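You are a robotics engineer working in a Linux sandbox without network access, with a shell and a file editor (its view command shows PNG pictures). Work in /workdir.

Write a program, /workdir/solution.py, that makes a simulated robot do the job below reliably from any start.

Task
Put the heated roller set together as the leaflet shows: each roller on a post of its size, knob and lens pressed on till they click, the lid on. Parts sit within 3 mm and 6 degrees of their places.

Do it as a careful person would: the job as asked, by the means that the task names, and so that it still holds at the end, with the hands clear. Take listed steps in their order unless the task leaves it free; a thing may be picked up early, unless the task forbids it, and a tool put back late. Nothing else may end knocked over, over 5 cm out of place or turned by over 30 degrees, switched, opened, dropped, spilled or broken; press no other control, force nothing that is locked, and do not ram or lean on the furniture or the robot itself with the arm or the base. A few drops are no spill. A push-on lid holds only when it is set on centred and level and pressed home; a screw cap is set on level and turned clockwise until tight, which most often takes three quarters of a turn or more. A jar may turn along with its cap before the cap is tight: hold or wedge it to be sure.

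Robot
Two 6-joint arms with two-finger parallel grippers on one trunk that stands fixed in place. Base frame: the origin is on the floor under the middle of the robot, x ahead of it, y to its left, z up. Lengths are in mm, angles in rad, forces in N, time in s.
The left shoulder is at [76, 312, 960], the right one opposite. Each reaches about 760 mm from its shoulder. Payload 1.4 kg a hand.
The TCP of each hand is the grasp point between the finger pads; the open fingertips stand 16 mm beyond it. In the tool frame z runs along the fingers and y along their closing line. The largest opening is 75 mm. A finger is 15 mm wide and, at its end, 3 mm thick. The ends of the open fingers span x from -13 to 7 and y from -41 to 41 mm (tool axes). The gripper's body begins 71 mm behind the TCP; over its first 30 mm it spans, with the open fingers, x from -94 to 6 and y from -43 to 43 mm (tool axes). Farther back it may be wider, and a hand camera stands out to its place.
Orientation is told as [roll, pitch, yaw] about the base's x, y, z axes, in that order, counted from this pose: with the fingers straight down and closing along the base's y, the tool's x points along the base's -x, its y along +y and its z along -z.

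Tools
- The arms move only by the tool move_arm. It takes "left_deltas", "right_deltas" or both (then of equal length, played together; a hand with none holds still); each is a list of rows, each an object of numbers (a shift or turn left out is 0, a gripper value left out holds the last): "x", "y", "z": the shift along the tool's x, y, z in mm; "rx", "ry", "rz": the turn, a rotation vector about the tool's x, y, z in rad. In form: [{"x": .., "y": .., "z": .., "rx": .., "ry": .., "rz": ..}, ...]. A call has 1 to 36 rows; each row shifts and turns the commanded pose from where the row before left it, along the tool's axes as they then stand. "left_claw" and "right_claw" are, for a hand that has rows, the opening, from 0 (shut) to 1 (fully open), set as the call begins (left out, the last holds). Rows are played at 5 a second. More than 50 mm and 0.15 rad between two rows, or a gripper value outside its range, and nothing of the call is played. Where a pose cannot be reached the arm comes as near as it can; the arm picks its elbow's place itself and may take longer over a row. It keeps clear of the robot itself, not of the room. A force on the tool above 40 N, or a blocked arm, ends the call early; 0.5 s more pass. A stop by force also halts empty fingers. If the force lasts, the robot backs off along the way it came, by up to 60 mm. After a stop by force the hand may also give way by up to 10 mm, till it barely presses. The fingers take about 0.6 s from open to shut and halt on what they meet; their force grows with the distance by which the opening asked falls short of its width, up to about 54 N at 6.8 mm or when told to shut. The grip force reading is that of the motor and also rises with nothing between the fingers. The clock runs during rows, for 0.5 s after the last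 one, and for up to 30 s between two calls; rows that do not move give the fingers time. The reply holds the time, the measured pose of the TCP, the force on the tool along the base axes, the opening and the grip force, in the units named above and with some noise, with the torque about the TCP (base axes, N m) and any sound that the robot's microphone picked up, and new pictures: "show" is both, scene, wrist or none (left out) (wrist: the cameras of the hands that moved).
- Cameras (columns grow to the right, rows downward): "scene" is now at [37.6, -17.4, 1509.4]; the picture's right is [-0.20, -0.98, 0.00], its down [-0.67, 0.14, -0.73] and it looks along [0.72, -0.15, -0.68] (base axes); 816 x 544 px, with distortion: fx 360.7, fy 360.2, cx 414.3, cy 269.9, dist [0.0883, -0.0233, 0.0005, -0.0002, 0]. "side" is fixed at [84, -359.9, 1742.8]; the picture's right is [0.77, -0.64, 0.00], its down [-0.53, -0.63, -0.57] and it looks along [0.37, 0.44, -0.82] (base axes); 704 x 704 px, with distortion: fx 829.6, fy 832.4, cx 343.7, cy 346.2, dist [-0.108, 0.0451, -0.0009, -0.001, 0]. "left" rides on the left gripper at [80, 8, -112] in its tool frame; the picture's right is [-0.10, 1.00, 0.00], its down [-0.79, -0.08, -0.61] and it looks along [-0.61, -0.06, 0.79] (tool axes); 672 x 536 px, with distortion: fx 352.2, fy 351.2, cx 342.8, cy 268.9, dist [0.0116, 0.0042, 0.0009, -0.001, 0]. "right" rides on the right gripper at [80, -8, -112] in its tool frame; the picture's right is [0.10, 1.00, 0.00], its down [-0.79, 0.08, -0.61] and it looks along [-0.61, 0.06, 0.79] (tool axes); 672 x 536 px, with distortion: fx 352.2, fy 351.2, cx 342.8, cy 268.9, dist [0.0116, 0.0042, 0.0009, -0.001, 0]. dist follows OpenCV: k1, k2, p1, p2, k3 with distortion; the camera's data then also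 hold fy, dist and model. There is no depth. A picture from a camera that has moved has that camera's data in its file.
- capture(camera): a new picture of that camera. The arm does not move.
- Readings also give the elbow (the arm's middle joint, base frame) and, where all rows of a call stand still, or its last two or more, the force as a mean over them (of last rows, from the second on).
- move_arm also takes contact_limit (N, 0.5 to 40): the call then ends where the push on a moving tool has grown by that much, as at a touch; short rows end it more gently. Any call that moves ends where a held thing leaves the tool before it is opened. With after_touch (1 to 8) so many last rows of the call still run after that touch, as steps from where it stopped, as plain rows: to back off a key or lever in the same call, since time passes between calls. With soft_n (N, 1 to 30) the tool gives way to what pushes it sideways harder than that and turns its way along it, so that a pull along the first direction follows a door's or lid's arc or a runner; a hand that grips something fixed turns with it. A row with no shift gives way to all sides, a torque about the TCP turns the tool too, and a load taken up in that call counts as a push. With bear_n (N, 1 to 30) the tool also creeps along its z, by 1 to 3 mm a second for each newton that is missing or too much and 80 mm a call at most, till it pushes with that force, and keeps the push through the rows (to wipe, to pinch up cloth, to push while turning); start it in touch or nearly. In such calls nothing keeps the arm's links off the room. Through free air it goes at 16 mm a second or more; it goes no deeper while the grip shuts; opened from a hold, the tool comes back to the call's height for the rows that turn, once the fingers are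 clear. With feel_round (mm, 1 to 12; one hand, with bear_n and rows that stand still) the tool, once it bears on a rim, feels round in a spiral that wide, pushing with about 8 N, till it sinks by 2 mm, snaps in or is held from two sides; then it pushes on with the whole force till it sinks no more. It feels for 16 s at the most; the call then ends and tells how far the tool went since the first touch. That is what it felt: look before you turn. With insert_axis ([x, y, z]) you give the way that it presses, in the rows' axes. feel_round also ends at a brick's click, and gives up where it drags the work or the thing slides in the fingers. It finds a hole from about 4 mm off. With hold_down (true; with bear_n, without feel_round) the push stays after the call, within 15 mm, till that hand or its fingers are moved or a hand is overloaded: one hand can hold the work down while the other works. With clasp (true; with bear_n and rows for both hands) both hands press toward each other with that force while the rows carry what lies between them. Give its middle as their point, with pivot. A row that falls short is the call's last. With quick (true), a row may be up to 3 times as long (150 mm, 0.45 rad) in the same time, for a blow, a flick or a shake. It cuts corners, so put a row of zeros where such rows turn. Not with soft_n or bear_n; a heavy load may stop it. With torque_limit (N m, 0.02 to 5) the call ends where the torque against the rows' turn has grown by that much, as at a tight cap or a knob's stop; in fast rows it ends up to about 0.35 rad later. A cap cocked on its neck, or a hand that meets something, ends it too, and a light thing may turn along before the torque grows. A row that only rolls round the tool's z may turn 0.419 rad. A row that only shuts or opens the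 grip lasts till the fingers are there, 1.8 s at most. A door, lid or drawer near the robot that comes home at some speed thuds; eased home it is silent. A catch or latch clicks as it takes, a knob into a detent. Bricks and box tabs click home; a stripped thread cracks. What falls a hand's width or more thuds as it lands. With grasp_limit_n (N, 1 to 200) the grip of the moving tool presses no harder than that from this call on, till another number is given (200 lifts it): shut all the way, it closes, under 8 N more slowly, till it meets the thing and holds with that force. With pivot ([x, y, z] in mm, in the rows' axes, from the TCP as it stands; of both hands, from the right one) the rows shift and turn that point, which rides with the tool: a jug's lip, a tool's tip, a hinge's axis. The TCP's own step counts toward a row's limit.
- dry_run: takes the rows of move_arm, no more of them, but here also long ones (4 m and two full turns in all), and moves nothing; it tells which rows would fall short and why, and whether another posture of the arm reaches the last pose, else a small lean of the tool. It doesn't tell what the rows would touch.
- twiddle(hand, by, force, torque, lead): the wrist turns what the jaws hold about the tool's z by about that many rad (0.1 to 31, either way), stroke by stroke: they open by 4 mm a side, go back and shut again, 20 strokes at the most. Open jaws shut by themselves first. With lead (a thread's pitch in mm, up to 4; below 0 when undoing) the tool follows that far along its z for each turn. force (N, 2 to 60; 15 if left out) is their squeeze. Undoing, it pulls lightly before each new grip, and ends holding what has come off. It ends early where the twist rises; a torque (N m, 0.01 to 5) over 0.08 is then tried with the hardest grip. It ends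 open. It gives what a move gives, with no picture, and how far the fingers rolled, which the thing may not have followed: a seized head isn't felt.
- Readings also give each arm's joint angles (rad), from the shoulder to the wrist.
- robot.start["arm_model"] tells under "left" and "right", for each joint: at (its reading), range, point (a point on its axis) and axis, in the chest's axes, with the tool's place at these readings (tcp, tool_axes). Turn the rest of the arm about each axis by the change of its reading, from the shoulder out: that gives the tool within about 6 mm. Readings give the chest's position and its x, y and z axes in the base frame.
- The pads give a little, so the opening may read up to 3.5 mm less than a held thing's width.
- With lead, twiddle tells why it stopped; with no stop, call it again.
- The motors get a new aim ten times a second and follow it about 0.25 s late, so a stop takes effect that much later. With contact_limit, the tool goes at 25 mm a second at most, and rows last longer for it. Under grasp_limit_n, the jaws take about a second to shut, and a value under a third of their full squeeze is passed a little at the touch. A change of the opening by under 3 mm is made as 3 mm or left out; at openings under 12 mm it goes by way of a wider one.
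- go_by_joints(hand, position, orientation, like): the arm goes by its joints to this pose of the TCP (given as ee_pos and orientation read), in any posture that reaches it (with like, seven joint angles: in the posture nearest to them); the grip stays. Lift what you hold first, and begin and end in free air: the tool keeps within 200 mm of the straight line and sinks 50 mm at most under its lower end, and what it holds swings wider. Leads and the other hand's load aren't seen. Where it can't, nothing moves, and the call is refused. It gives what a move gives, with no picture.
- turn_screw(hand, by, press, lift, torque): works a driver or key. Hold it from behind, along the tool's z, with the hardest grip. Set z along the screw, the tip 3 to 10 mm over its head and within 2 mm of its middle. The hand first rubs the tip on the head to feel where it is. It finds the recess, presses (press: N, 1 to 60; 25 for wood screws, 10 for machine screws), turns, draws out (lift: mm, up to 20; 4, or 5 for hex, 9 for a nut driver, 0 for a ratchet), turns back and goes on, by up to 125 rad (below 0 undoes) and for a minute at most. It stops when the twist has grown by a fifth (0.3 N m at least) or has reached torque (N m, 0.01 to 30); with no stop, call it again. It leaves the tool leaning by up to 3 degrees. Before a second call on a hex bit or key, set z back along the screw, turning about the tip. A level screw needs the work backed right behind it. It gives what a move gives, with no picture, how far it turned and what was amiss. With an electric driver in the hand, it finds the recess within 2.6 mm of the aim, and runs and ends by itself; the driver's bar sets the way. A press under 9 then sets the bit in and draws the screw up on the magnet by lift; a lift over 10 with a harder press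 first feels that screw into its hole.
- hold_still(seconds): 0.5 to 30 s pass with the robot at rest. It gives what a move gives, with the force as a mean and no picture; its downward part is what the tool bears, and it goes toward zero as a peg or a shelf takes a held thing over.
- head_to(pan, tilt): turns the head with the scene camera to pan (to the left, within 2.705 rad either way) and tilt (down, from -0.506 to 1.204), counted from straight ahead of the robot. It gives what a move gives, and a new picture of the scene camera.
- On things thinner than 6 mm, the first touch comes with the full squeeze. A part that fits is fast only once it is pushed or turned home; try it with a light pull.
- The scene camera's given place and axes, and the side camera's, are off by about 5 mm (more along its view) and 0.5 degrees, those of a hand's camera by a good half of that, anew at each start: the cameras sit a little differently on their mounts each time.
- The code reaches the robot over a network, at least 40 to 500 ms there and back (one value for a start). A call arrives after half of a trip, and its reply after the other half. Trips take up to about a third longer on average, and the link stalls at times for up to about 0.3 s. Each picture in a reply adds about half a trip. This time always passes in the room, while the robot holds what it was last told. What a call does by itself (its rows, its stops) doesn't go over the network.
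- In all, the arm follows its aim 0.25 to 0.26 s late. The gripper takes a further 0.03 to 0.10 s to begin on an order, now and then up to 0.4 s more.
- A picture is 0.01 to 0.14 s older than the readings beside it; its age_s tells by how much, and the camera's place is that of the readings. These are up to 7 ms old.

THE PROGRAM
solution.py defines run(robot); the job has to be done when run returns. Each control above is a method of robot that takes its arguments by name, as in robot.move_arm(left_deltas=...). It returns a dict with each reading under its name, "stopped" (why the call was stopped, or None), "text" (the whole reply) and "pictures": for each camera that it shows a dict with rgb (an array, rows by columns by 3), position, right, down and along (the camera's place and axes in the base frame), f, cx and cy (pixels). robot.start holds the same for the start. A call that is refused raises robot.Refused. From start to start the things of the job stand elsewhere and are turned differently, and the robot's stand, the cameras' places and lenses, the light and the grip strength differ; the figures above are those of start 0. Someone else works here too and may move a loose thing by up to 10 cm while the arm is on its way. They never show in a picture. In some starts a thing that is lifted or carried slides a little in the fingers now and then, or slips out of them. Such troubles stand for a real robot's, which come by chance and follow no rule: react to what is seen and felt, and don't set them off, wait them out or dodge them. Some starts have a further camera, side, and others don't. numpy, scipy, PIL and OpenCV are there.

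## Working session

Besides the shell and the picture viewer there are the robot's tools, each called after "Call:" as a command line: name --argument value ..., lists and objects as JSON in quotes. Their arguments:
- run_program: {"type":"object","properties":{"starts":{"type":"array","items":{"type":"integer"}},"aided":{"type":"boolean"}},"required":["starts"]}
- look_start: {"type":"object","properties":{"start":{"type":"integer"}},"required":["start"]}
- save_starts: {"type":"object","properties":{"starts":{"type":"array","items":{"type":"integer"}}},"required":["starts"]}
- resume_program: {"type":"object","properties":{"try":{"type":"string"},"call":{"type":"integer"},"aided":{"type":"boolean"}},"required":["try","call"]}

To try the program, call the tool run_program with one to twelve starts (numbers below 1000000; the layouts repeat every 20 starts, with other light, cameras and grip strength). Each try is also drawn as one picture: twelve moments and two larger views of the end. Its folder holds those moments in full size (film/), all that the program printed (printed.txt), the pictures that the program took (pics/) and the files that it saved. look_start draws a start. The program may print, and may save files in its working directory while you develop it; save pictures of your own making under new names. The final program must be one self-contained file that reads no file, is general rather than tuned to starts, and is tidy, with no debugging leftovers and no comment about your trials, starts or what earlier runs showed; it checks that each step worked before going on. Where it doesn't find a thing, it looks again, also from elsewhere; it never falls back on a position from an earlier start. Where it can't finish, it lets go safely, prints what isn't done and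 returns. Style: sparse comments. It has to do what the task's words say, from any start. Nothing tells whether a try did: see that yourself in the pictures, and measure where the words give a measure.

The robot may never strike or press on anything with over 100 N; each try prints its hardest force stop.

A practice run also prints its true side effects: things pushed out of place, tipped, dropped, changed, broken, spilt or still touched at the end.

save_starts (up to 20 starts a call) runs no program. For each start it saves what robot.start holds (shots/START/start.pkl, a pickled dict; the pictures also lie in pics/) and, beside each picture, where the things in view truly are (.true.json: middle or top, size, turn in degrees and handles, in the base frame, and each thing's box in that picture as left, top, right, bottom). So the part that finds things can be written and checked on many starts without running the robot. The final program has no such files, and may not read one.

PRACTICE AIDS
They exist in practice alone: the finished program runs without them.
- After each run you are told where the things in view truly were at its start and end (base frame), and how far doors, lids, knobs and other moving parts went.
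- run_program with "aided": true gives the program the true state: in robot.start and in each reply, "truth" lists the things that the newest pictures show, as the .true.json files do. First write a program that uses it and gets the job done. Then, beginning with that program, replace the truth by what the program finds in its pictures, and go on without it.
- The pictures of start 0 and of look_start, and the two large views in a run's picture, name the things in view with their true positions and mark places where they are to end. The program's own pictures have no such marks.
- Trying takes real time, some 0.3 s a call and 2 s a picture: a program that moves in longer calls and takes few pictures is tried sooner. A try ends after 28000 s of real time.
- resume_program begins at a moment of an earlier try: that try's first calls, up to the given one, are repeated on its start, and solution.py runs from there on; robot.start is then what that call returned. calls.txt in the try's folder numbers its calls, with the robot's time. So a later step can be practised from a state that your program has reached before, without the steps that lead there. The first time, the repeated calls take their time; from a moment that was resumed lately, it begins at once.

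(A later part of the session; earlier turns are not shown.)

Call:
run_program --starts '[204,8,1,13]'

```text
start 204: the program ran to its end; ended at 916 s after 321 calls; force stops 0; side effects: none; picture: runs/042_start204/film.png
truly, at the start (base frame, mm): large roller middle [503.0, 257.0, 779.0], turned 180.0 degrees; large roller middle [503.0, 187.0, 779.0], turned 180.0 degrees; medium roller middle [503.0, 119.0, 779.0], turned 180.0 degrees; medium roller middle [503.0, 55.0, 779.0], turned 180.0 degrees; small roller middle [503.0, -45.0, 779.0], turned 180.0 degrees; small roller middle [503.0, -103.0, 779.0], turned 180.0 degrees; pin cup middle [503.0, -197.0, 774.0], turned 180.0 degrees; roller lid middle [661.0, -110.0, 793.0], turned -90.0 degrees; heat knob middle [553.0, -140.0, 757.0], turned 180.0 degrees; lamp lens middle [563.0, -200.0, 758.0], turned 180.0 degrees; green work board middle [575.0, 25.0, 744.0], turned -90.0 degrees; roller heater middle [638.0, 160.0, 791.0], turned -90.0 degrees
truly, at the end (base frame, mm): large roller middle [685.0, 228.0, 815.0], turned -175.0 degrees; large roller middle [624.0, 228.0, 815.0], turned -175.0 degrees; medium roller middle [685.0, 177.0, 815.0], turned -168.0 degrees; medium roller middle [624.0, 177.0, 815.0], turned -153.0 degrees; small roller middle [685.0, 133.0, 815.0], turned -146.0 degrees; small roller middle [503.0, -103.0, 779.0], turned 180.0 degrees; pin cup middle [503.0, -197.0, 774.0], turned 180.0 degrees; roller lid middle [661.0, -110.0, 793.0], turned -90.0 degrees; heat knob middle [553.0, -140.0, 757.0], turned 180.0 degrees; lamp lens middle [563.0, -200.0, 758.0], turned 180.0 degrees; hair towel middle [576.0, 576.0, 763.0], its own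 corners [[556.0, 567.0, 745.0], [682.0, 479.0, 748.0], [667.0, 660.0, 745.0], [465.0, 712.0, 745.0]], 33% lying open
FLIP large roller
Trying again: STAGED.
FLIP medium roller
Trying again: STAGED.
FLIP small roller
Trying again: STAGED.
Not done: small roller, pin cup, lens, knob, lid.
calls 321 clock 916.0 real 993 cpu 232

start 8: the program ran to its end; ended at 857 s after 284 calls; force stops 0; side effects: none; picture: runs/042_start8/film.png
truly, at the start (base frame, mm): large roller middle [503.0, 257.0, 779.0], turned 180.0 degrees; large roller middle [503.0, 187.0, 779.0], turned 180.0 degrees; medium roller middle [503.0, 119.0, 779.0], turned 180.0 degrees; medium roller middle [503.0, 55.0, 779.0], turned 180.0 degrees; small roller middle [503.0, -45.0, 779.0], turned 180.0 degrees; small roller middle [503.0, -103.0, 779.0], turned 180.0 degrees; pin cup middle [503.0, -197.0, 774.0], turned 180.0 degrees; roller lid middle [661.0, -110.0, 793.0], turned -90.0 degrees; heat knob middle [553.0, -140.0, 757.0], turned 180.0 degrees; lamp lens middle [563.0, -200.0, 758.0], turned 180.0 degrees; hair towel middle [576.0, 576.0, 763.0], its own corners [[556.0, 567.0, 745.0], [682.0, 479.0, 748.0], [667.0, 660.0, 745.0], [465.0, 712.0, 745.0]], 33% lying open
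truly, at the end (base frame, mm): large roller middle [686.0, 227.0, 815.0], turned 9.0 degrees; large roller middle [626.0, 227.0, 815.0], turned -174.0 degrees; medium roller middle [504.0, 270.0, 779.0], turned -120.0 degrees; medium roller middle [511.0, 11.0, 764.0], turned -172.0 degrees; small roller middle [503.0, -45.0, 779.0], turned 180.0 degrees; small roller middle [503.0, -103.0, 779.0], turned 180.0 degrees; pin cup middle [503.0, -197.0, 774.0], turned 180.0 degrees; roller lid middle [661.0, -110.0, 793.0], turned -90.0 degrees; heat knob middle [553.0, -140.0, 757.0], turned 180.0 degrees; lamp lens middle [563.0, -200.0, 758.0], turned 180.0 degrees; hair towel middle [576.0, 576.0, 763.0], its own corners [[556.0, 567.0, 745.0], [682.0, 479.0, 748.0], [667.0, 660.0, 745.0], [465.0, 712.0, 745.0]], 33% lying open
FLIP large roller
Trying again: the large roller has slipped out.
Trying again: STAGED.
FLIP medium roller
Trying again: STAGED.
Trying again: the medium roller is not where it was.
Trying again: the fingers do not get round the medium roller.
Trying again: the fingers do not get round the medium roller.
Trying again: the fingers do not get round the medium roller.
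Trying again: the fingers do not get round the medium roller.
Trying again: the left arm was held up.
Stopped: enough.
Not done: medium roller, medium roller, small roller, small roller, pin cup, lens, knob, lid.
calls 284 clock 857.3 real 875 cpu 216

start 1: the program ran to its end; ended at 929 s after 337 calls; force stops 0; side effects: none; picture: runs/042_start1/film.png
truly, at the start (base frame, mm): large roller middle [503.0, 257.0, 779.0], turned 180.0 degrees; large roller middle [503.0, 187.0, 779.0], turned 180.0 degrees; medium roller middle [503.0, 119.0, 779.0], turned 180.0 degrees; medium roller middle [503.0, 55.0, 779.0], turned 180.0 degrees; small roller middle [503.0, -45.0, 779.0], turned 180.0 degrees; small roller middle [503.0, -103.0, 779.0], turned 180.0 degrees; pin cup middle [503.0, -197.0, 774.0], turned 180.0 degrees; roller lid middle [661.0, -110.0, 793.0], turned -90.0 degrees; heat knob middle [553.0, -140.0, 757.0], turned 180.0 degrees; lamp lens middle [563.0, -200.0, 758.0], turned 180.0 degrees; green work board middle [575.0, 25.0, 744.0], turned -90.0 degrees; roller heater middle [638.0, 160.0, 791.0], turned -90.0 degrees
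truly, at the end (base frame, mm): large roller middle [684.0, 227.0, 815.0], turned -170.0 degrees; large roller middle [624.0, 227.0, 815.0], turned -172.0 degrees; medium roller middle [684.0, 177.0, 815.0], turned 168.0 degrees; medium roller middle [625.0, 178.0, 815.0], turned -154.0 degrees; small roller middle [685.0, 134.0, 815.0], turned -142.0 degrees; small roller middle [503.0, -103.0, 779.0], turned 180.0 degrees; pin cup middle [503.0, -197.0, 774.0], turned 180.0 degrees; roller lid middle [661.0, -110.0, 793.0], turned -90.0 degrees; heat knob middle [553.0, -140.0, 757.0], turned 180.0 degrees; lamp lens middle [563.0, -200.0, 758.0], turned 180.0 degrees
FLIP large roller
Trying again: STAGED.
FLIP medium roller
Trying again: STAGED.
FLIP small roller
Trying again: STAGED.
Not done: small roller, pin cup, lens, knob, lid.
calls 337 clock 929.0 real 1042 cpu 255

start 13: the program ran to its end; ended at 964 s after 316 calls; force stops 0; side effects: none; picture: runs/042_start13/film.png
truly, at the start (base frame, mm): large roller middle [503.0, 257.0, 779.0], turned 180.0 degrees; large roller middle [503.0, 187.0, 779.0], turned 180.0 degrees; medium roller middle [503.0, 119.0, 779.0], turned 180.0 degrees; medium roller middle [503.0, 55.0, 779.0], turned 180.0 degrees; small roller middle [503.0, -45.0, 779.0], turned 180.0 degrees; small roller middle [503.0, -103.0, 779.0], turned 180.0 degrees; pin cup middle [503.0, -197.0, 774.0], turned 180.0 degrees; roller lid middle [661.0, -110.0, 793.0], turned -90.0 degrees; heat knob middle [553.0, -140.0, 757.0], turned 180.0 degrees; lamp lens middle [563.0, -200.0, 758.0], turned 180.0 degrees; hair towel middle [576.0, 576.0, 763.0], its own corners [[556.0, 567.0, 745.0], [682.0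, 479.0, 748.0], [667.0, 660.0, 745.0], [465.0, 712.0, 745.0]], 33% lying open
truly, at the end (base frame, mm): large roller middle [685.0, 228.0, 815.0], turned -176.0 degrees; large roller middle [625.0, 228.0, 815.0], turned -172.0 degrees; medium roller middle [685.0, 177.0, 815.0], turned -168.0 degrees; medium roller middle [625.0, 178.0, 815.0], turned -153.0 degrees; small roller middle [685.0, 134.0, 815.0], turned -137.0 degrees; small roller middle [503.0, -103.0, 779.0], turned 180.0 degrees; pin cup middle [503.0, -197.0, 774.0], turned 180.0 degrees; roller lid middle [661.0, -110.0, 793.0], turned -90.0 degrees; heat knob middle [553.0, -140.0, 757.0], turned 180.0 degrees; lamp lens middle [563.0, -200.0, 758.0], turned 180.0 degrees; hair towel middle [576.0, 576.0, 763.0], its own corners [[556.0, 567.0, 745.0], [682.0, 479.0, 748.0], [667.0, 660.0, 745.0], [465.0, 712.0, 745.0]], 33% lying open
FLIP large roller
Trying again: STAGED.
FLIP medium roller
Trying again: STAGED.
FLIP small roller
Trying again: STAGED.
Not done: small roller, pin cup, lens, knob, lid.
calls 316 clock 964.3 real 1032 cpu 249
```

```bash
cd /workdir; cat dev/final.sh; ls; ls runs | tail -20; wc -l src/*.py
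```

```text
#!/bin/sh
cd /workdir
python3 - <<'P'
import glob,re
t='\n\n\n'.join(''.join(l for l in open(f) if not l.rstrip().endswith('#dev')).strip('\n') for f in sorted(glob.glob('src/[a-y]_*.py')))+'\n'
assert '\n\n\n\n' not in t
open('solution.py','w').write(t)
for i,l in enumerate(t.split('\n'),1):
    if len(l)>120 or l!=l.rstrip(): print(i,len(l),l)
P
python3 -m py_compile solution.py; wc solution.py; md5sum solution.py
__pycache__
dev
pics
runs
shots
solution.py
src
start0
v
040_start200
040_start201
040_start202
040_start203
040_start204
040_start205
040_start206
040_start207
040_start208
040_start217
040_start218
040_start219
041_start1
041_start13
041_start204
041_start8
042_start1
042_start13
042_start204
042_start8
  107 src/a_base.py
  155 src/b_arm.py
  138 src/c_shapes.py
  180 src/d_view.py
  162 src/e_world.py
  338 src/f_bench.py
  256 src/g_moves.py
  401 src/h_job.py
   54 src/z_dev.py
 1791 total
```

```bash
cd /workdir; wc -l runs/042_start8/log.txt; cut -c1-200 runs/042_start8/log.txt | tail -90
```

```text
313 runs/042_start8/log.txt
    look #215 l [-14.5  -3.9  -2.9  -0.2  -4.4  -1.1] [ 1.3  2.  -5. ] hea:66/0.9 lar:25/1.0 med:37/0.9 sma:48/1.0 sma:47/0.9 pin:17/0.9 kno:12/1.0 lid:38/0.9
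      try medium roller [529.7 218.  749.9] False 66.0 0.18
      try medium roller [486.9  31.5 750. ] False 61.0 -0.3
      try medium roller [486.8  31.5 750. ] False 61.0 -0.3
      try medium roller [520.5 174.2 765.8] 84 64.0 0.97
      try medium roller [527.5 235.9 765.6] -96 64.0 0.92
      try medium roller [527.5 235.9 765.6] -96 64.0 0.92
      try medium roller [520.5 174.2 765.8] 84 64.0 0.97
      try medium roller [520.2 174.2 765.9] 84 64.0 0.97
      try medium roller [527.8 235.9 765.6] -97 64.0 0.92
    look #217 l [-10.7 -10.9  -3.5   1.7  -4.1  -1.4] [ 1.5  1.6 -5.1] hea:70/0.9 lar:31/0.9 lar:8/1.0 med:41/0.9 sma:53/1.0 lid:69/1.0
      try medium roller [527.6 195.8 750. ] False 68.0 0.13
      try medium roller [484.5  17.5 750. ] False 69.0 -0.32
      try medium roller [527.5 235.3 765.4] -96 34.0 0.97
      try medium roller [520.8 173.9 765.4] 84 34.0 0.97
      try medium roller [527.7 235.3 765.3] -96 34.0 0.97
      try medium roller [520.5 173.8 765.5] 84 35.0 1.03
      try medium roller [520.8 173.9 765.4] 84 34.0 0.97
      try medium roller [527.6 235.4 765.4] -96 34.0 0.97
    look #219 l [-15.9   1.2  -2.8  -1.8  -3.9  -0.5] [ 0.1 -0.  -5.1] hea:50/0.9 lar:16/1.0 lar:10/1.0 lid:28/0.5
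      try medium roller [497.9 224.9 750. ] False 78.0 0.14
      try medium roller [497.9 224.9 750. ] False 79.0 0.11
      try medium roller [520.7 174.2 765.6] 84 51.0 0.96
      try medium roller [527.3 235.7 765.7] -96 51.0 0.98
      try medium roller [520.6 174.2 765.7] 84 51.0 0.96
      try medium roller [527.7 235.6 765.6] -97 51.0 0.98
      try medium roller [527.4 235.6 765.7] -96 51.0 0.98
      try medium roller [520.7 174.1 765.6] 84 51.0 0.96
    look #221 l [-15.3  -4.   -2.8   0.1  -4.3  -0.8] [ 0.6  1.6 -6.2] hea:56/0.7 lar:16/0.9 lar:1/0.0 med:32/0.9 sma:48/0.9 sma:46/0.8 pin:30/0.9 kno:5/1.0 lid:60/0.9
      try medium roller [531.1 217.5 750. ] False 55.0 0.27
      try medium roller [472.4  39.8 749.9] False 58.0 -0.21
      try medium roller [471.7  40.2 749.9] False 58.0 -0.21
      try medium roller [520.5 174.2 765.7] 84 58.0 0.84
      try medium roller [527.7 235.9 765.5] -96 58.0 0.83
      try medium roller [527.7 235.9 765.5] -96 58.0 0.83
      try medium roller [520.5 174.2 765.7] 84 58.0 0.84
      try medium roller [519.9 174.3 765.8] 83 58.0 0.84
      try medium roller [528.4 235.8 765.5] -97 58.0 0.88
    look #223 l [-12.4  -8.3  -2.8   1.3  -4.5  -1.2] [ 1.1  1.2 -5.3] hea:64/0.9 lar:41/1.0 lar:3/0.7 med:30/0.9 sma:46/0.9 sma:45/1.0 pin:30/1.0 len:19/1.0 kno:10/0.9 lid:97/1.0
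      try medium roller [490.3 188.6 750. ] False 53.0 0.06
      try medium roller [490.7   6.7 750. ] False 49.0 -0.14
      try medium roller [521.2 174.3 765.5] 84 32.0 0.91
      try medium roller [527.6 235.9 765.6] -96 29.0 0.97
      try medium roller [527.6 235.9 765.6] -96 29.0 0.97
      try medium roller [521.2 174.3 765.5] 84 32.0 0.91
      try medium roller [528.  235.8 765.5] -96 29.0 1.0
      try medium roller [520.8 174.3 765.6] 84 32.0 0.94
    look #226 r [ -1.4 -12.9   1.3   1.2   1.6   2.7] [-0.3  0.1  0. ] hea:57/0.8 lar:42/0.9 lar:11/0.6 med:30/1.0 sma:49/1.0 sma:49/1.0 pin:44/1.0 len:12/1.0 kno:23/1.0 lid:152/0.9
      try medium roller [493.1 178.6 750. ] False 46.0 0.26
      try medium roller [493.  178.5 750. ] False 46.0 0.26
      try medium roller [486.6  -0.9 750. ] False 49.0 -0.18
      try medium roller [527.1 235.5 765.6] -96 43.0 0.51
      try medium roller [521.  174.2 765.6] 84 23.0 0.91
      try medium roller [521.  174.2 765.6] 84 23.0 0.91
      try medium roller [527.1 235.5 765.6] -96 43.0 0.51
      try medium roller [527.4 235.5 765.6] -96 43.0 0.53
      try medium roller [520.6 173.9 765.7] 84 23.0 0.91
    look #229 l [-11.1  -8.   -1.2   1.   -4.7  -0.7] [ 0.7  1.5 -5.2] med:25/0.9 sma:44/0.9 lid:13/1.0
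    look #232 r [ -4.  -12.3  -1.7   1.4   0.8   3.5] [-1.1 -0.8 -1.5] med:28/1.0 sma:44/1.0 sma:45/0.9 pin:3/0.3 kno:22/1.0 lid:28/1.0
    look #235 l [-14.9  -6.2  -2.3   0.9  -4.6  -0.7] [ 0.  -0.  -5.9] hea:67/0.9 lar:45/0.8 lar:33/0.9 med:29/0.9
plan medium roller left 10.6 [60.  84.  -3.2] False
    look #237 l [  2.  -10.5  -0.    2.6  -2.    0.9] [ 0.8  1.8 -5.6] hea:89/0.9 lar:102/1.0 lar:14/1.0 med:82/1.0
    look #239 l [  4.5 -11.1   1.    2.6  -1.9   1.2] [ 3.2  1.7 -4.3] hea:80/0.9 lar:88/0.9 med:95/1.0
    align [ 3.5 -4.5  4.1] 0.1
    grasp miss [ 3.  -2.  21.2]
Trying again: the fingers do not get round the medium roller.
    look #247 l [-13.7  -8.5  -2.5   0.5  -4.5  -1.2] [ 2.9  1.4 -4.9] hea:105/0.9 lar:94/1.0 lar:29/0.9 lid:106/0.9
plan medium roller left 11.4 [52.  83.8 -3.2] False
    look #250 l [ 1.4 -9.5  0.7  2.2 -2.1  1.3] [ 0.9  2.3 -6.1] hea:86/0.9 lar:102/0.9 med:87/1.0
    look #252 l [  3.6 -10.1   2.1   2.4  -2.1   1.5] [ 3.1  2.  -4.5] hea:74/1.0 lar:69/1.0 med:98/1.0
    align [-2.2 -6.1 -0.2] 0.1
    look #254 l [  3.5 -10.2   2.5   2.3  -2.1   1.5] [ 3.2  2.  -4.1] hea:80/0.9 lar:71/1.0 med:78/0.9
    align [ 0.3  0.4 -1.4] -0.2
    grasp miss [ 4.1  0.  30.8]
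Trying again: the fingers do not get round the medium roller.
Trying again: the left arm was held up.
    look #263 l [-13.5  -7.9  -3.1   0.4  -4.4  -1.2] [ 3.   2.5 -5.5] hea:102/1.0 lar:95/1.0 lar:36/0.9 lid:92/0.9
plan medium roller left 11.8 [60.  83.7 -3.2] False
    look #266 l [  1.9 -10.9  -0.4   2.7  -2.    0.9] [ 0.9  2.5 -6.3] hea:88/1.0 lar:101/1.0 med:87/1.0
    look #268 l [  4.4 -11.5   0.2   2.8  -1.9   1.2] [ 3.4  2.2 -5.4] hea:83/1.0 lar:67/1.0 med:98/1.0
    align [-2.5 -1.6 -2.5] -0.1
    grasp miss [-2.7  0.9  5.4]
    opening 29.5
    look #274 l [  3.1 -10.7  -0.9   2.8  -1.8   1.2] [ 2.5  2.8 -7.1] hea:73/0.9 lar:41/0.8 med:106/1.0
Stopped: enough.
    look #277 l [-16.3  -9.9  -3.5   0.6  -4.4  -1. ] [ 1.2 -0.1 -8.9] hea:16/0.9 lar:17/0.9 med:107/1.0 lid:25/1.0
    down [ 3.8 -1.6 -1.2] [-0.6  0.2] [-0.9 -0.4  4.2]
    look #283 l [-16.5 -10.   -2.8   0.7  -4.3  -0.8] [ 1.2 -0.2 -8.4] hea:16/1.0 lar:50/0.7 lar:22/0.9 med:41/1.0 lid:35/0.9
Not done: medium roller, medium roller, small roller, small roller, pin cup, lens, knob, lid.
calls 284 clock 857.3 real 875 cpu 216
```

```bash
cd /workdir; grep -n -v "try medium\|look #" runs/042_start8/log.txt | cut -c1-160; cat dev/flip.py; ls runs/042_start8 | head -30
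```

```text
3:found [('lar', [510.0, 187.0, 748.0]), ('lar', [511.0, 257.0, 748.0]), ('med', [508.0, 55.0, 748.0]), ('med', [509.0, 119.0, 748.0]), ('sma', [507.0, -45.0, 7
4:FLIP large roller
5:plan large roller left 19.5 [-130.    -7.1   80.6] (array([473.1, 278. , 766.7]), -99)
8:    align [ 2.5 -1.8  3.2] None
9:    grasp miss [0.1 0.9 0.6]
10:    opening 35.3
12:   #17 STOPPED stopped in row 9 (left hand): the held thing left the tool; the commanded pose is now the measured one
13:Trying again: the large roller has slipped out.
15:      try large roller [493.  254.5 747.3] False 77.0 0.25
16:      try large roller [522.  251.3 747.3] False 70.0 0.26
17:      try large roller [ 802.6 -277.9  747.3] False 0 0.0
18:      try large roller [480.  196.8 747.3] False 66.0 -0.32
19:      try large roller [534.4 249.1 766.6] 172 71.0 0.93
20:      try large roller [473.8 257.5 766.3] -8 47.0 0.87
21:      try large roller [534.4 249.2 766.6] 172 71.0 0.89
22:      try large roller [473.8 257.5 766.3] -8 47.0 0.87
23:      try large roller [534.4 249.1 766.6] 172 71.0 0.92
24:      try large roller [473.8 257.5 766.3] -8 47.0 0.87
26:plan large roller left 11.1 [-60.   -7.8 -99.4] (array([462.8, 216. , 766.7]), 81)
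29:    align [0.8 0.2 0.9] 0.4
30:    grasp miss [ 0.1 -0.  -0.1]
31:    opening 35.0
34:    down [4.5 4.5 0.4] [ 9.  56.3] [-1.2 -0.5  2.5]
36:plan large roller left 6.7 [60.  80.5 -8.2] False
39:    align [ 1.1 -2.8 -0.8] -0.0
40:    grasp miss [ 0.2  0.3 -0.9]
41:    opening 36.0
44:    down [ 0.7  3.  -0.8] [-0.4 -0.3] [ 0.3 -0.1  2.6]
46:Trying again: STAGED.
48:      try large roller [515.  264.6 751.4] False 75.0 0.95
50:    end 1.37 0.62 19.627800107331495
51:plan large roller left 3.5 [52.  -6.1 -8.3] False
54:    align [-0.  -0.5  1.3] None
55:    grasp miss [-0.3 -0.8  0.7]
56:    opening 36.2
58:    back 3
62:    align [ 1.6 -0.4  1.2] None
63:    dipped [ 0.6 -0.7 -1.5]
64:    threaded [-0.8 -0.4 31.8]
65:    down [-0.9  1.9 -1.5] [ 0.3 -0.1] [-0.5  0.2  6.2]
67:    seated? [-0.1 -0.1  0.2] [ 0.1 -0. ] 0.3 (np.int64(59), np.float64(0.9661016949152542))
68:    seated? [-0.1 -0.1  0.2] [ 0.1 -0. ] 0.3 (np.int64(59), np.float64(0.9661016949152542))
69:plan large roller left 2.7 [ 36.  -16.3  -9.1] False
72:    align [1.3 1.  1.3] None
73:    grasp miss [-1.2  1.1 -0.7]
74:    opening 36.0
78:    align [1.5 0.6 1.8] None
79:    dipped [ -0.8   1.2 -10.8]
80:    threaded [-0.2  0.2 33.7]
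81:    down [-1.1 -2.6 -0.5] [0.3 0. ] [-0.9  0.3  4.6]
83:    seated? [ 0.3 -0.2  0.4] [ 0.1 -0. ] 6.8 (np.int64(120), np.float64(0.9166666666666666))
84:    seated? [ 0.3 -0.2  0.4] [ 0.1 -0. ] 6.8 (np.int64(120), np.float64(0.9166666666666666))
85:FLIP medium roller
86:plan medium roller left 14.8 [-130.   -24.2  -99.4] (array([462.8, 216. , 765.9]), 81)
89:    align [1.2 0.8 2.3] None
90:    grasp miss [0.5 0.3 0.5]
91:    opening 28.1
94:    down [2.8 1.1 3. ] [ 8.9 56.3] [-0.7  2.3  5.4]
96:plan medium roller left 7.0 [60.  80.6 -2.8] False
99:    align [ 1.9 -1.8  1.4] 0.1
100:    grasp miss [-0.6 -0.3 -1.9]
101:    opening 29.0
104:    down [ 2.5  2.6 -0.1] [-1.  -0.4] [0.  0.2 2.9]
106:Trying again: STAGED.
118:    end 0.48 0.62 19.753005035605838
119:plan medium roller left 15.2 [-130.    -6.1  -99.4] (array([462.8, 216. , 765.4]), 81)
122:    align [-1.   0.5 -0.6] None
123:    grasp miss [ 1.3 -1.   0.6]
124:    opening 27.6
126:     took slide_load 72 111
128:    down [ 40.6 -30.5  31.4] [10.4 55.7] [-0.2  0.4  6.8]
129:     notice medium roller [0. 0. 0.] True
131:plan medium roller left 7.4 [52.  80.7 -2.8] False
132:     notice medium roller [0. 0. 0.] True
133:     notice medium roller [0. 0. 0.] True
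135:Trying again: the medium roller is not where it was.
136:     notice medium roller [0. 0. 0.] True
209:plan medium roller left 9.5 [60.  83.7 -3.1] False
212:    align [ 1.3 -3.2  2.3] 0.1
213:    grasp miss [ 1.1 -2.2 21.3]
214:Trying again: the fingers do not get round the medium roller.
217:plan medium roller left 10.3 [52.  83.8 -3.1] False
220:    align [-0.5 -3.   1. ] 0.1
221:    grasp miss [ 5.4 -1.6 32.1]
222:Trying again: the fingers do not get round the medium roller.
284:plan medium roller left 10.6 [60.  84.  -3.2] False
287:    align [ 3.5 -4.5  4.1] 0.1
288:    grasp miss [ 3.  -2.  21.2]
289:Trying again: the fingers do not get round the medium roller.
291:plan medium roller left 11.4 [52.  83.8 -3.2] False
294:    align [-2.2 -6.1 -0.2] 0.1
296:    align [ 0.3  0.4 -1.4] -0.2
297:    grasp miss [ 4.1  0.  30.8]
298:Trying again: the fingers do not get round the medium roller.
299:Trying again: the left arm was held up.
301:plan medium roller left 11.8 [60.  83.7 -3.2] False
304:    align [-2.5 -1.6 -2.5] -0.1
305:    grasp miss [-2.7  0.9  5.4]
306:    opening 29.5
308:Stopped: enough.
310:    down [ 3.8 -1.6 -1.2] [-0.6  0.2] [-0.9 -0.4  4.2]
312:Not done: medium roller, medium roller, small roller, small roller, pin cup, lens, knob, lid.
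313:calls 284 clock 857.3 real 875 cpu 216


_finish, _FLIPPED, _fit_in, _TODO = Job.finish, set(), Job.fit_in, set()
def _flipping(self, part):
    if 'roller' in part.name and part.name not in _FLIPPED:
        _FLIPPED.add(part.name); _TODO.add(part)
        print('FLIP', part.name)
        self.world.put(part, part.parent, part.T @ part.flip, part.doubt(part.T))
    _finish(self, part)
Job.finish = _flipping
def _not_yet(self, hand, part, azimuth):
    if part in _TODO:
        _TODO.discard(part)
        self.put_aside(hand)
        part.known = False
        raise Trouble('STAGED')
    if len(self.failures) > 3: raise RuntimeError('enough')
    _fit_in(self, hand, part, azimuth)
Job.fit_in = _not_yet
def _only(self):
    self.survey()
    for name, seat in [(part.name, part.seat) for part in self.parts[:5]]:
        part = min((part for part in self.parts if part.name == name and not part.done), key=self.crowding)
        part.seat = seat
        self.finish(part)
Job.assemble = _only
calls.pkl
calls.txt
film
film.png
log.txt
o005.jpg
o008.jpg
o011.jpg
o013.jpg
o016.jpg
o019.jpg
o021.jpg
o023.jpg
o025.jpg
o028.jpg
o031.jpg
o037.jpg
o040.jpg
o042.jpg
o045.jpg
o048.jpg
o054.jpg
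o056.jpg
o058.jpg
o060.jpg
o062.jpg
o065.jpg
o067.jpg
o069.jpg
o072.jpg
```

```bash
cd /workdir; cat src/h_job.py
```

```text
class Job(Planner):
    def survey(self):
        """Finds the heater, then the parts beside it, and lets each hand see how it truly lies."""
        if not any(self.find_heater(self.visit(hand, T)) for hand, T in self.lookouts()):
            raise Trouble('the heater was not found')
        for count, (hand, T) in enumerate(self.lookouts(), 1):
            view = self.visit(hand, T)
            for part in self.parts if self.sees(self.heater) else ():
                if not part.known:
                    self.find(part, view)
            if count >= 2 and all(part.known for part in self.parts):
                break
        self.footprints = np.vstack([place(thing.pose, thing.solids[0].corners) for thing in self.obstacles()])[:, :2]
        print('found', [(part.name[:3], part.at.round().tolist()) for part in self.parts if part.known], self.heater.at)  #dev

    def search(self, part):
        """Looks for a part from one place after another, till a second view bears out the first."""
        foot = vec(*part.at[:2], self.table.at[2] + DECK * (part.parent is self.heater))
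        for hand, T in self.lookouts(part, foot):
            view = self.visit(hand, T)
            if self.sees(part, .5):
                break
            if not part.known or part in self.world.missing():
                part.known = False
                self.find(part, view, fallen=True)
        if not part.known:
            raise Trouble(f'the {part.name} was not found')
        if 'roller' in part.name and not stance(part.pose) and self.upended(part, view):
            self.world.put(part, part.parent, part.T @ part.flip, part.doubt(part.T))

    def confirm(self, part, view, planned):
        """Makes sure that a part still stands where the plan has it."""
        if not self.sees(part):
            part.known = False
            self.find(part, view)
        if not part.known or apart(part.pose, planned)[0] > 15:
            raise Trouble(f'the {part.name} is not where it was')

    def pick(self, hand, part, hold, span, opening):
        """Takes a part where it is span wide; hold gives the tool's pose from the part's. Leaves it if it lies
        otherwise than planned."""
        planned = part.pose
        goal = lambda z=0: shifted(hold(part.pose), UP * z)
        twist = None if part.spins(planned) else lambda: half_turn(heading(goal()) - heading(hand.tool.pose))
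        over = place(planned, part.skin)[:, 2].max() + 24 - goal()[2, 3]
        self.park(self.other(hand))
        high = next((z for z in (22, 40, 60) if self.gaps(hand, goal(over + z), opening, part).min() > 9), 80)
        for z in sorted({high, 22}, reverse=True):  # close to other things, the first look is from above them
            self.travel(hand, goal(over + z), **hand.claw(opening))
            view = self.look(hand)
        print('    high', high) if high > 22 else 0  #dev
        fallen = (self.failures or part.offered) and not self.at_seat(part, part.pose)
        if part.clicks and fallen and self.mistaken(part, view):
            return
        self.confirm(part, view, planned)
        if self.gaps(hand, goal(), opening, part).min() < -2:
            raise Trouble(f'something is in the way of the {part.name}')
        hand.move(hand.aim(goal(over)), step=10)
        self.confirm(part, self.look(hand), planned)
        self.align(hand, hand, hand.tool, lambda: goal(over)[:3, 3], min((opening - span) / 2.5 + .1, 6), twist)
        hand.move(hand.aim(goal()), step=8)
        self.close_in(hand, hand.tool, lambda: goal()[:3, 3], min(.8 + part.height / 40, 2), twist)
        reached = hand.tool.at
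        print('    grasp miss', reached - goal()[:3, 3])  #dev
        if norm(reached - goal()[:3, 3]) > 7:
            raise Trouble(f'the fingers do not get round the {part.name}')
        hand.grip(0)
        hand.span, self.taken = span, (part.pose, heading(hand.tool.pose))
        print('    opening', hand.opening)  #dev
        if not hand.grips():
            hand.grip(opening)
            raise Trouble(f'the {part.name} is not in the grip')
        self.world.drag(part, hand.tool.at - reached)
        self.world.loosen(part, spread((1.2, 1.2, .3), 1))
        self.look(hand)
        self.world.attach(part, hand.tool)
        self.world.loosen(part, spread(.3, .5))
        hand.load = part

    def carry_pose(self, hand, T, azimuth):
        """The tool's pose at which its load is at T."""
        part = hand.load
        R = T[:3, :3] @ part.T[:3, :3].T
        spin = azimuth - heading(R)
        if not lies(T):
            R = turn(UP * (spin if part.round else spin - half_turn(spin))) @ R
        return pose(T[:3, 3] - R @ part.T[:3, 3], R)

    def approach(self, hand, azimuth):
        """Brings the load over its seat. While the heater is bare, only its ring marks tell where it is, so
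        the hand first looks from so far back that they show."""
        part, ahead = hand.load, turn(UP * azimuth)
        over = lambda: self.carry_pose(hand, shifted(self.seat(part), UP * (part.stops[0] + 16)), azimuth)
        if self.assembly() == [self.heater]:
            for k in range(7):
                T = pose(over()[:3, 3] - ahead[:, 0] * 20 * k, turn(ahead[:, 1] * 4 * DEG * k) @ over()[:3, :3])
                if unit(place(inv(T @ hand.camera.T), self.seat(part)[:3, 3]))[2] > np.cos(28 * DEG):
                    break
            print('    back', k)  #dev
            self.travel(hand, T)
            self.look(hand)
        self.travel(hand, over())

    def touch_down(self, hand, T, azimuth):
        """Tells whether the load has come to rest at T."""
        hand.move(hand.aim(self.carry_pose(hand, shifted(T, -4 * UP), azimuth)), step=6, learn=False)
        hand.push(-5 * UP)
        off = hand.load.at - T[:3, 3]
        print('    down', off, hand.load.pose[:2, 2] * 57, hand.force)  #dev
        return norm(off[:2]) < 5.5 and off[2] < 3.3

    def threaded(self, hand, T, azimuth):
        """Lets a roller down a little way first, so that it bears only lightly if it has missed its post."""
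        hand.move(hand.aim(self.carry_pose(hand, shifted(T, UP * (POST - 15)), azimuth)), step=6, learn=False)
        off = hand.load.at - T[:3, 3]
        print('    threaded', off)  #dev
        return norm(off[:2]) < 6 and off[2] < POST - 6

    def line_up(self, hand, eye, T, azimuth):
        """Brings the load to T, just over an edge, and dips it past that edge."""
        part = hand.load
        for z in (6, 0) if part.at[2] > T()[2, 3] + 10 else (0,):
            hand.move(hand.aim(self.carry_pose(hand, shifted(T(), UP * z), azimuth)), step=8)
        self.close_in(hand, part, lambda: T()[:3, 3], 2.5, self.twist(part))
        self.look(eye)
        count, share = self.world.tally(self.assembly())
        if count >= 14 and share < .25:
            raise Trouble('the heater is not where it was')
        self.align(hand, eye, part, lambda: T()[:3, 3], part.play, self.twist(part))
        hand.nudge(part.at, T()[:3, 3] - UP * 8 - part.at)
        aside = (T()[:3, 3] - part.at) * (1, 1, 0)
        print('    dipped', part.at - T()[:3, 3])  #dev
        if norm(aside) > 1.3 * part.play:
            hand.nudge(part.at, aside)

    def insert(self, hand, eye, azimuth):
        """Lowers the load into its seat; anew and a little nearer or farther if it comes to rest on an edge."""
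        part, stops = hand.load, hand.load.stops
        for ahead in (0, 0, 1.5, -1.5, 3, -3):
            at = lambda z: shifted(self.seat(part), turn(UP * azimuth) @ (ahead, 0, z))
            for z in stops:
                self.line_up(hand, eye, lambda: at(z), azimuth)
            stops = stops[-1:]
            if stops[0] < POST or self.threaded(hand, at(0), azimuth):
                down = self.touch_down(hand, self.seat(part), azimuth)
                if down if part.round else self.centre(hand, eye):
                    return
            hand.relax()
            self.rise(hand, max(at(stops[0])[2, 3] - part.at[2], 0))
            self.world.loosen(part, spread(.7, 1.5))
            if self.assembly() == [self.heater]:
                self.approach(hand, azimuth)
        raise Trouble(f'the {part.name} does not go in')

    def twist(self, part):
        return None if part.round else lambda: half_turn(heading(self.heater.pose) - heading(part.pose))

    def centre(self, hand, eye):
        """The rim leaves the lid some room, so it is lifted a little, lined up and set down again. If it seems
        to lie below the deck, it is seen too far off, and its seat is taken to lie as far off."""
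        lid = hand.load
        corners = lid.solids[0].corners[lid.solids[0].corners[:, 2] < .1]
        for within in (1.3, 1.3, 1.7, 2):
            self.look(eye)
            print('    corners', place(inv(self.seat(lid)) @ lid.pose, corners)[:, 2].max())  #dev
            if place(inv(self.seat(lid)) @ lid.pose, corners)[:, 2].max() > RIM - 1.5:
                break
            foot, camera = place(inv(self.heater.pose), vec(lid.at, eye.camera.at))
            lid.seat = LID_SEAT + (foot - camera) * np.clip(foot[2] - DECK - .3, -2.5, 0) / (foot - camera)[2]
            if self.seated(lid, within):
                return True
            hand.relax()
            self.align(hand, eye, lid, lambda: place(self.seat(lid), UP * 3), 1, self.twist(lid))
            hand.nudge(lid.at, place(self.seat(lid), -3 * UP) - lid.at)
        return False

    def watch(self, eye, point):
        """The lid blinds the hand that holds it, so the other one looks on."""
        for aside in (10, 0, -10):
            T = self.vantage(eye, point + UP * 45, 400, 32 * DEG, aside * DEG * -eye.outward, 12 * DEG)
            if T is not None:
                return self.travel(eye, T, **eye.claw(75))
        raise Trouble('the heater cannot be watched')

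    def open_up(self, hand, part):
        """Takes the push off, and opens the fingers as far as there is room."""
        hand.relax()
        hand.load = None
        openings = np.minimum(hand.span + vec(22, 17, 12, 7), 75)
        hand.grip(next((o for o in openings if self.gaps(hand, hand.tool.pose, o, part).min() > 2), openings[-1]))

    def rock(self, hand, ahead):
        """Bears on a part till it clicks. A part that tips takes the tool along, and is rocked back upright."""
        hand.push(-5 * UP)
        print('    press', 5, hand.force, hand.snapped, hand.tool.at - self.origin)  #dev
        touch = hand.tool.at
        hand.push(-17 * UP - ahead)
        print('    press', 17, hand.force, hand.snapped, hand.tool.at - self.origin)  #dev
        back = unit((touch - 1.9 * ahead - hand.tool.at) * (1, 1, 0))  # less what the arm itself gives
        for down, along, aside in ((20, 3, 0), (20, 5, 0), (22, 2, 3), (22, 2, -3)):
            if hand.snapped or norm(hand.tool.at - touch) > 11:
                return
            hand.push(along * back + aside * np.cross(UP, back) - down * UP - ahead)
            print('    press', down, hand.force, hand.snapped, hand.tool.at - self.origin)  #dev

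    def press(self, part):
        """Presses a part home with the shut fingertips, which come down on a slant."""
        ways = [(cost + 3 * lean, lean, azimuth, hand) for hand in self.hands
                for lean, (cost, azimuth) in zip(LEANS, self.holds(hand, part, shifted(part.pose, UP * 10), 0))]
        cost, lean, azimuth, hand = min(ways, key=lambda way: way[0])
        if cost == np.inf:
            raise Trouble(f'no hand can press the {part.name}')
        self.way = hand, lean
        print('plan press', hand.side, lean / DEG, azimuth / DEG)  #dev
        R, ahead = tool_axes(lean, azimuth), turn(UP * azimuth)
        slant = ahead @ (.3, 0, 1)
        goal = lambda z: pose(part.at + UP * part.height + slant * z - R @ (5, 0, 16), R)
        self.park(self.other(hand))
        self.travel(hand, goal(25), **hand.claw(0))
        self.look(hand)
        hand.move(hand.aim(goal(8)), step=8)
        self.close_in(hand, hand.tool, lambda: goal(8)[:3, 3], 2.5)
        self.look(hand)
        self.align(hand, hand, hand.tool, lambda: goal(8)[:3, 3], 1.2)
        for z in (0, -3):
            hand.nudge(hand.tool.at, slant * min(goal(z)[2, 3] - hand.tool.at[2], 0))
        self.origin = goal(0)[:3, 3]  #dev
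        self.rock(hand, ahead[:, 0])
        hand.relax()
        self.rise(hand, 35)
        self.world.loosen(part, spread(1, 2))
        self.check(hand, part)
        if not hand.snapped:
            raise Trouble(f'the {part.name} has not clicked')

    def seated(self, part, within=2.4):
        """The seats of the round parts leave them no room to lie aside, so only the lid has to be centred.
        The knob and the lens are too small to be measured closely; their click tells the rest."""
        T = inv(self.seat(part)) @ part.pose
        off = T[:3, 3]
        print('    seated?', off, T[:2, 2] * 57, round(half_turn(heading(T)) / DEG, 1), self.world.seen.get(part))  #dev
        centred = norm(off[:2]) < 4 if part.round else norm(off[:2]) < within and abs(half_turn(heading(T))) < 3 * DEG
        high, tilt = (3.6, 8) if part.clicks else (2.7, 5)
        return centred and abs(off[2]) < high and T[2, 2] > np.cos(tilt * DEG)

    def pass_on(self, hand, part, spot, azimuth):
        """Puts the load down on the table."""
        world, spot = self.world, inv(self.table.pose) @ spot
        self.park(self.other(hand))
        self.travel(hand, self.carry_pose(hand, shifted(self.table.pose @ spot, UP * 18), azimuth))
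        self.look(hand)
        self.touch_down(hand, self.table.pose @ spot, azimuth)
        self.open_up(hand, part)
        world.attach(part, self.table)
        world.loosen(part, spread(1, 3))
        if not stance(spot):
            flat = upright(part.T[:3, 3] * (1, 1, 0), heading(part.T))
            world.tell(part, self.table, flat, spread((99, 99, .3), (.1, .1, 99)))
        self.rise(hand, 40)
        self.look(hand)

    def fit_in(self, hand, part, azimuth):
        world, eye = self.world, hand
        self.approach(hand, azimuth)
        if not part.round:
            eye = self.other(hand)
            self.watch(eye, self.seat(part)[:3, 3])
        self.look(eye)
        self.insert(hand, eye, azimuth)
        self.open_up(hand, part)
        world.attach(part, self.heater)
        world.loosen(part, spread(1.5, 2))
        world.loosen(self.heater, spread((.7, .7, 0), UP * .3))
        part.offered = True
        self.rise(hand, 40)
        self.check(eye, part)

    def check(self, eye, part):
        """A part that isn't seen in its seat has to be looked for."""
        view = self.look(eye)
        if not (self.sees(part, .5) and self.seated(part)):
            part.known = False
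            self.find(part, view)

    def in_place(self, part):
        return part.known and part.parent is self.heater and self.seated(part)

    def advance(self, part):
        """One step towards having the part in its place. How a part leans that sits askew in its seat can't
        be told, so it is put down on the table first, where it comes to stand or lie."""
        if not part.known:
            return self.search(part)
        if self.in_place(part) and self.presses < 3:
            self.presses += 1
            return self.press(part)
        askew, self.presses = part.round and self.at_seat(part, part.pose), 0
        leg = self.plan(part)
        if leg is None:
            return self.rescue(part)
        lean, here, there, hand, spot = leg
        self.way = hand, lean
        if stance(part.pose) == 2:  # its axes are turned to suit the way it will be laid down
            spin = pose(R=turn(UP * (heading(part.pose) - here - np.pi)))
            self.world.put(part, part.parent, part.T @ spin, part.doubt(part.T))
        hold = lambda T: shifted(self.hold(part, T, lean, here), UP * 2 * askew)
        self.pick(hand, part, hold, part.width, part.wide)
        if hand.load and askew:
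            self.put_aside(hand)
        elif hand.load and spot is None:
            self.fit_in(hand, part, there)
        elif hand.load:
            self.pass_on(hand, part, spot, there)

    def rescue(self, part):
        hand, G, span = self.tight_hold(part)
        print('plan rescue', hand.side, span, numbers(part.pose @ G))  #dev
        self.pick(hand, part, lambda T: T @ G, span, span + 9)
        if hand.load:
            self.put_aside(hand)

    def put_aside(self, hand):
        """Puts the load on a free place, standing if the grip allows; else back where it was taken."""
        part = hand.load
        for places, room in ((self.spots(part, hand), 9), (self.spots(part, hand, room=12), 3),
                             (self.beds(part, hand), 3), (self.beds(part, hand, hand), 3)):
            for T in places:
                goal = self.carry_pose(hand, T, heading(T))
                gaps = self.gaps(hand, goal, min(hand.span + 12, 75))
                if gaps[0] > -2 and gaps[1:].min() > room and hand.bend(hand.aim(goal)):
                    return self.pass_on(hand, part, T, heading(T))
        self.pass_on(hand, part, *self.taken)

    def free_hands(self):
        """Puts down what a hand still holds, and lifts the hands clear."""
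        for hand in self.hands:
            if hand.load:
                self.put_aside(hand)
            elif self.table.at[2] and self.gaps(hand, hand.tool.pose, hand.opening).min() < 15:
                self.rise(hand, 45)

    def recover(self, part):
        """Clears the hands and looks at the heater, and for other parts that were missed in a picture.
        Every other time the part itself is looked for afresh."""
        self.free_hands()
        for other in self.parts:
            if other.missed and other is not part and not other.done:
                other.missed = False
                self.search(other)
        if part.known:
            self.visit(*next(self.lookouts(part, self.seat(part)[:3, 3])))
            part.known = len(self.failures) % 2 == 1 and part not in self.world.missing()

    def finish(self, part):
        self.failures, self.way, self.presses = [], (None, 0), 0
        self.left.snapped = self.right.snapped = False
        step = self.advance
        for _ in range(40):
            try:
                step(part)
                step = self.advance
            except Trouble as trouble:
                if len(self.failures) > 8:
                    raise
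                print(f'Trying again: {trouble}.')
                self.failures.append(self.way)
                step = self.recover
                continue
            if self.in_place(part) and (not part.clicks or self.left.snapped or self.right.snapped):
                doubt = spread((.6 * part.play, .6 * part.play, .4), (.5, .5, 99))
                self.world.tell(part, self.heater, upright(part.seat, heading(part.T)), doubt)
                part.done = True
                return
        raise Trouble(f'the {part.name} could not be put in its place')

    def crowding(self, part):
        others = [thing for thing in self.obstacles(part) if thing.parent is self.table]
        return sum(1 / norm(part.at - thing.at) for thing in others) if part.known else np.inf

    def assemble(self):
        """Of two rollers of a size, the one with more room round it goes first."""
        self.survey()
        for name, seat in [(part.name, part.seat) for part in self.parts]:
            part = min((part for part in self.parts if part.name == name and not part.done), key=self.crowding)
            part.seat = seat
            self.finish(part)


def run(robot):
    job = Job(robot)
    try:
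        job.assemble()
    except Exception as trouble:  # whatever it was, the hands still have to let go
        print(f'Stopped: {trouble}.')
    try:
        job.free_hands()
        for hand in job.hands:
            job.park(hand)
    except (Trouble, robot.Refused) as trouble:
        print(f'The hands could not be cleared: {trouble}.')
    left = [part.name for part in job.parts if not part.done]
    print('Not done: ' + ', '.join(left) + '.' if left else 'The roller set is put together.')
```

```bash
cd /workdir; sed -n 106,140p runs/042_start8/log.txt | cut -c1-220; grep -n "" runs/042_start8/calls.txt | sed -n 140,185p | cut -c1-200
```

```text
Trying again: STAGED.
    look #136 l [-14.6  -2.3  -2.9   0.1  -4.6  -1.2] [ 0.3  0.8 -3. ] hea:58/0.9 lar:35/0.9 lar:8/1.0 med:55/1.0 sma:14/1.0 lid:55/0.9
      try medium roller [517.3 264.5 749.9] False 69.0 0.62
      try medium roller [517.3 264.5 749.9] False 69.0 0.64
      try medium roller [493.9  77.2 749.8] False 58.0 -0.34
      try medium roller [563.1 262.9 765.5] 178 65.0 0.46
      try medium roller [501.8 264.8 765.5] -2 45.0 0.47
      try medium roller [562.4 255.7 765.4] 169 64.0 0.41
      try medium roller [501.9 265.  765.5] -2 45.0 0.42
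      try medium roller [476.3 265.7 765.4] -2 48.0 0.4
      try medium roller [538.6 263.6 765.3] 178 66.0 0.3
    look #138 l [-12.   -8.8  -2.8   1.9  -4.   -1.6] [ 0.3  0.8 -2.4] hea:31/1.0 lar:50/0.9 lar:7/0.9 med:56/1.0 med:68/0.6 lid:41/0.9
    end 0.48 0.62 19.753005035605838
plan medium roller left 15.2 [-130.    -6.1  -99.4] (array([462.8, 216. , 765.4]), 81)
    look #140 l [-16.8  -5.4  -3.4   0.3  -4.4  -1.2] [-0.2 -1.7 -3.2] hea:41/0.9 lar:46/0.7 lar:19/1.0 med:45/1.0 lid:34/0.9
    look #142 l [-17.1  -5.3  -3.4   0.2  -4.4  -1. ] [-0.5 -1.7 -3.3] hea:16/0.9 lar:46/0.6 lar:23/0.9 med:84/1.0 lid:42/0.8
    align [-1.   0.5 -0.6] None
    grasp miss [ 1.3 -1.   0.6]
    opening 27.6
    look #145 l [-17.7  -4.4  -3.2   0.2  -4.4  -1.1] [-0.6 -0.7 -3.1] lar:7/1.0 med:72/0.8 lid:33/0.8
     took slide_load 72 111
    look #148 l [-4.7  8.7 -3.4 -2.5 -1.4 -3.8] [ 0.7  1.2 -0.3] hea:38/1.0 med:51/1.0
    down [ 40.6 -30.5  31.4] [10.4 55.7] [-0.2  0.4  6.8]
     notice medium roller [0. 0. 0.] True
    look #154 l [-7.6  4.6 -4.6 -2.3 -2.3 -4.3] [-0.5 -0.7 -1.3] hea:86/0.9 lar:91/0.9 lar:17/1.0 med:74/0.2
plan medium roller left 7.4 [52.  80.7 -2.8] False
     notice medium roller [0. 0. 0.] True
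     notice medium roller [0. 0. 0.] True
    look #157 l [ -2.1 -10.   -1.7   2.4  -2.3   1. ] [ 1.   0.6 -3.1] hea:89/0.9 lar:76/0.9 lar:55/0.9 med:15/0.0 med:75/0.2 lid:19/0.8
Trying again: the medium roller is not where it was.
     notice medium roller [0. 0. 0.] True
    look #160 l [-13.6  -2.8  -2.6   0.   -4.4  -1.2] [ 2.5  1.7 -2.7] hea:55/0.9 lar:44/0.8 lar:29/1.0 med:70/0.0 sma:12/1.0 sma:27/0.9 pin:38/1.0 lid:53/1.0
      try medium roller [489.1  18.  750.3] False 68.0 0.13
      try medium roller [489.3  18.  750.3] False 68.0 0.13
      try medium roller [491.1 192.7 750.2] False 77.0 0.09
140:140 390.7 s move_arm
141:141 392.9 s move_arm
142:142 393.8 s move_arm
143:143 396.7 s move_arm
144:144 398.8 s move_arm
145:145 399.8 s move_arm
146:146 403.3 s move_arm
147:147 409.4 s move_arm
148:148 410.3 s move_arm
149:149 415.1 s move_arm
150:150 417.4 s move_arm
151:151 419.1 s move_arm
152:152 421.2 s move_arm
153:153 423.4 s move_arm
154:154 424.2 s move_arm
155:155 440.6 s move_arm
156:156 446.4 s move_arm
157:157 447.3 s move_arm
158:158 455.1 s move_arm
159:159 459.5 s move_arm
160:160 460.4 s move_arm
161:161 467.7 s move_arm
162:162 472.9 s move_arm
163:163 473.8 s move_arm
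164:164 479.9 s move_arm
165:165 483.4 s move_arm
166:166 484.4 s move_arm
167:167 489.2 s move_arm
168:168 490.2 s move_arm
169:169 495.8 s move_arm
170:170 496.8 s move_arm
171:171 501.1 s move_arm
172:172 502.0 s move_arm
173:173 507.3 s move_arm
174:174 508.2 s move_arm
175:175 514.0 s move_arm
176:176 517.4 s move_arm
177:177 518.2 s move_arm
178:178 524.4 s move_arm
179:179 527.8 s move_arm
180:180 528.6 s move_arm
181:181 532.4 s move_arm
182:182 535.8 s move_arm
183:183 536.7 s move_arm
184:184 540.7 s move_arm
185:185 543.1 s move_arm
```

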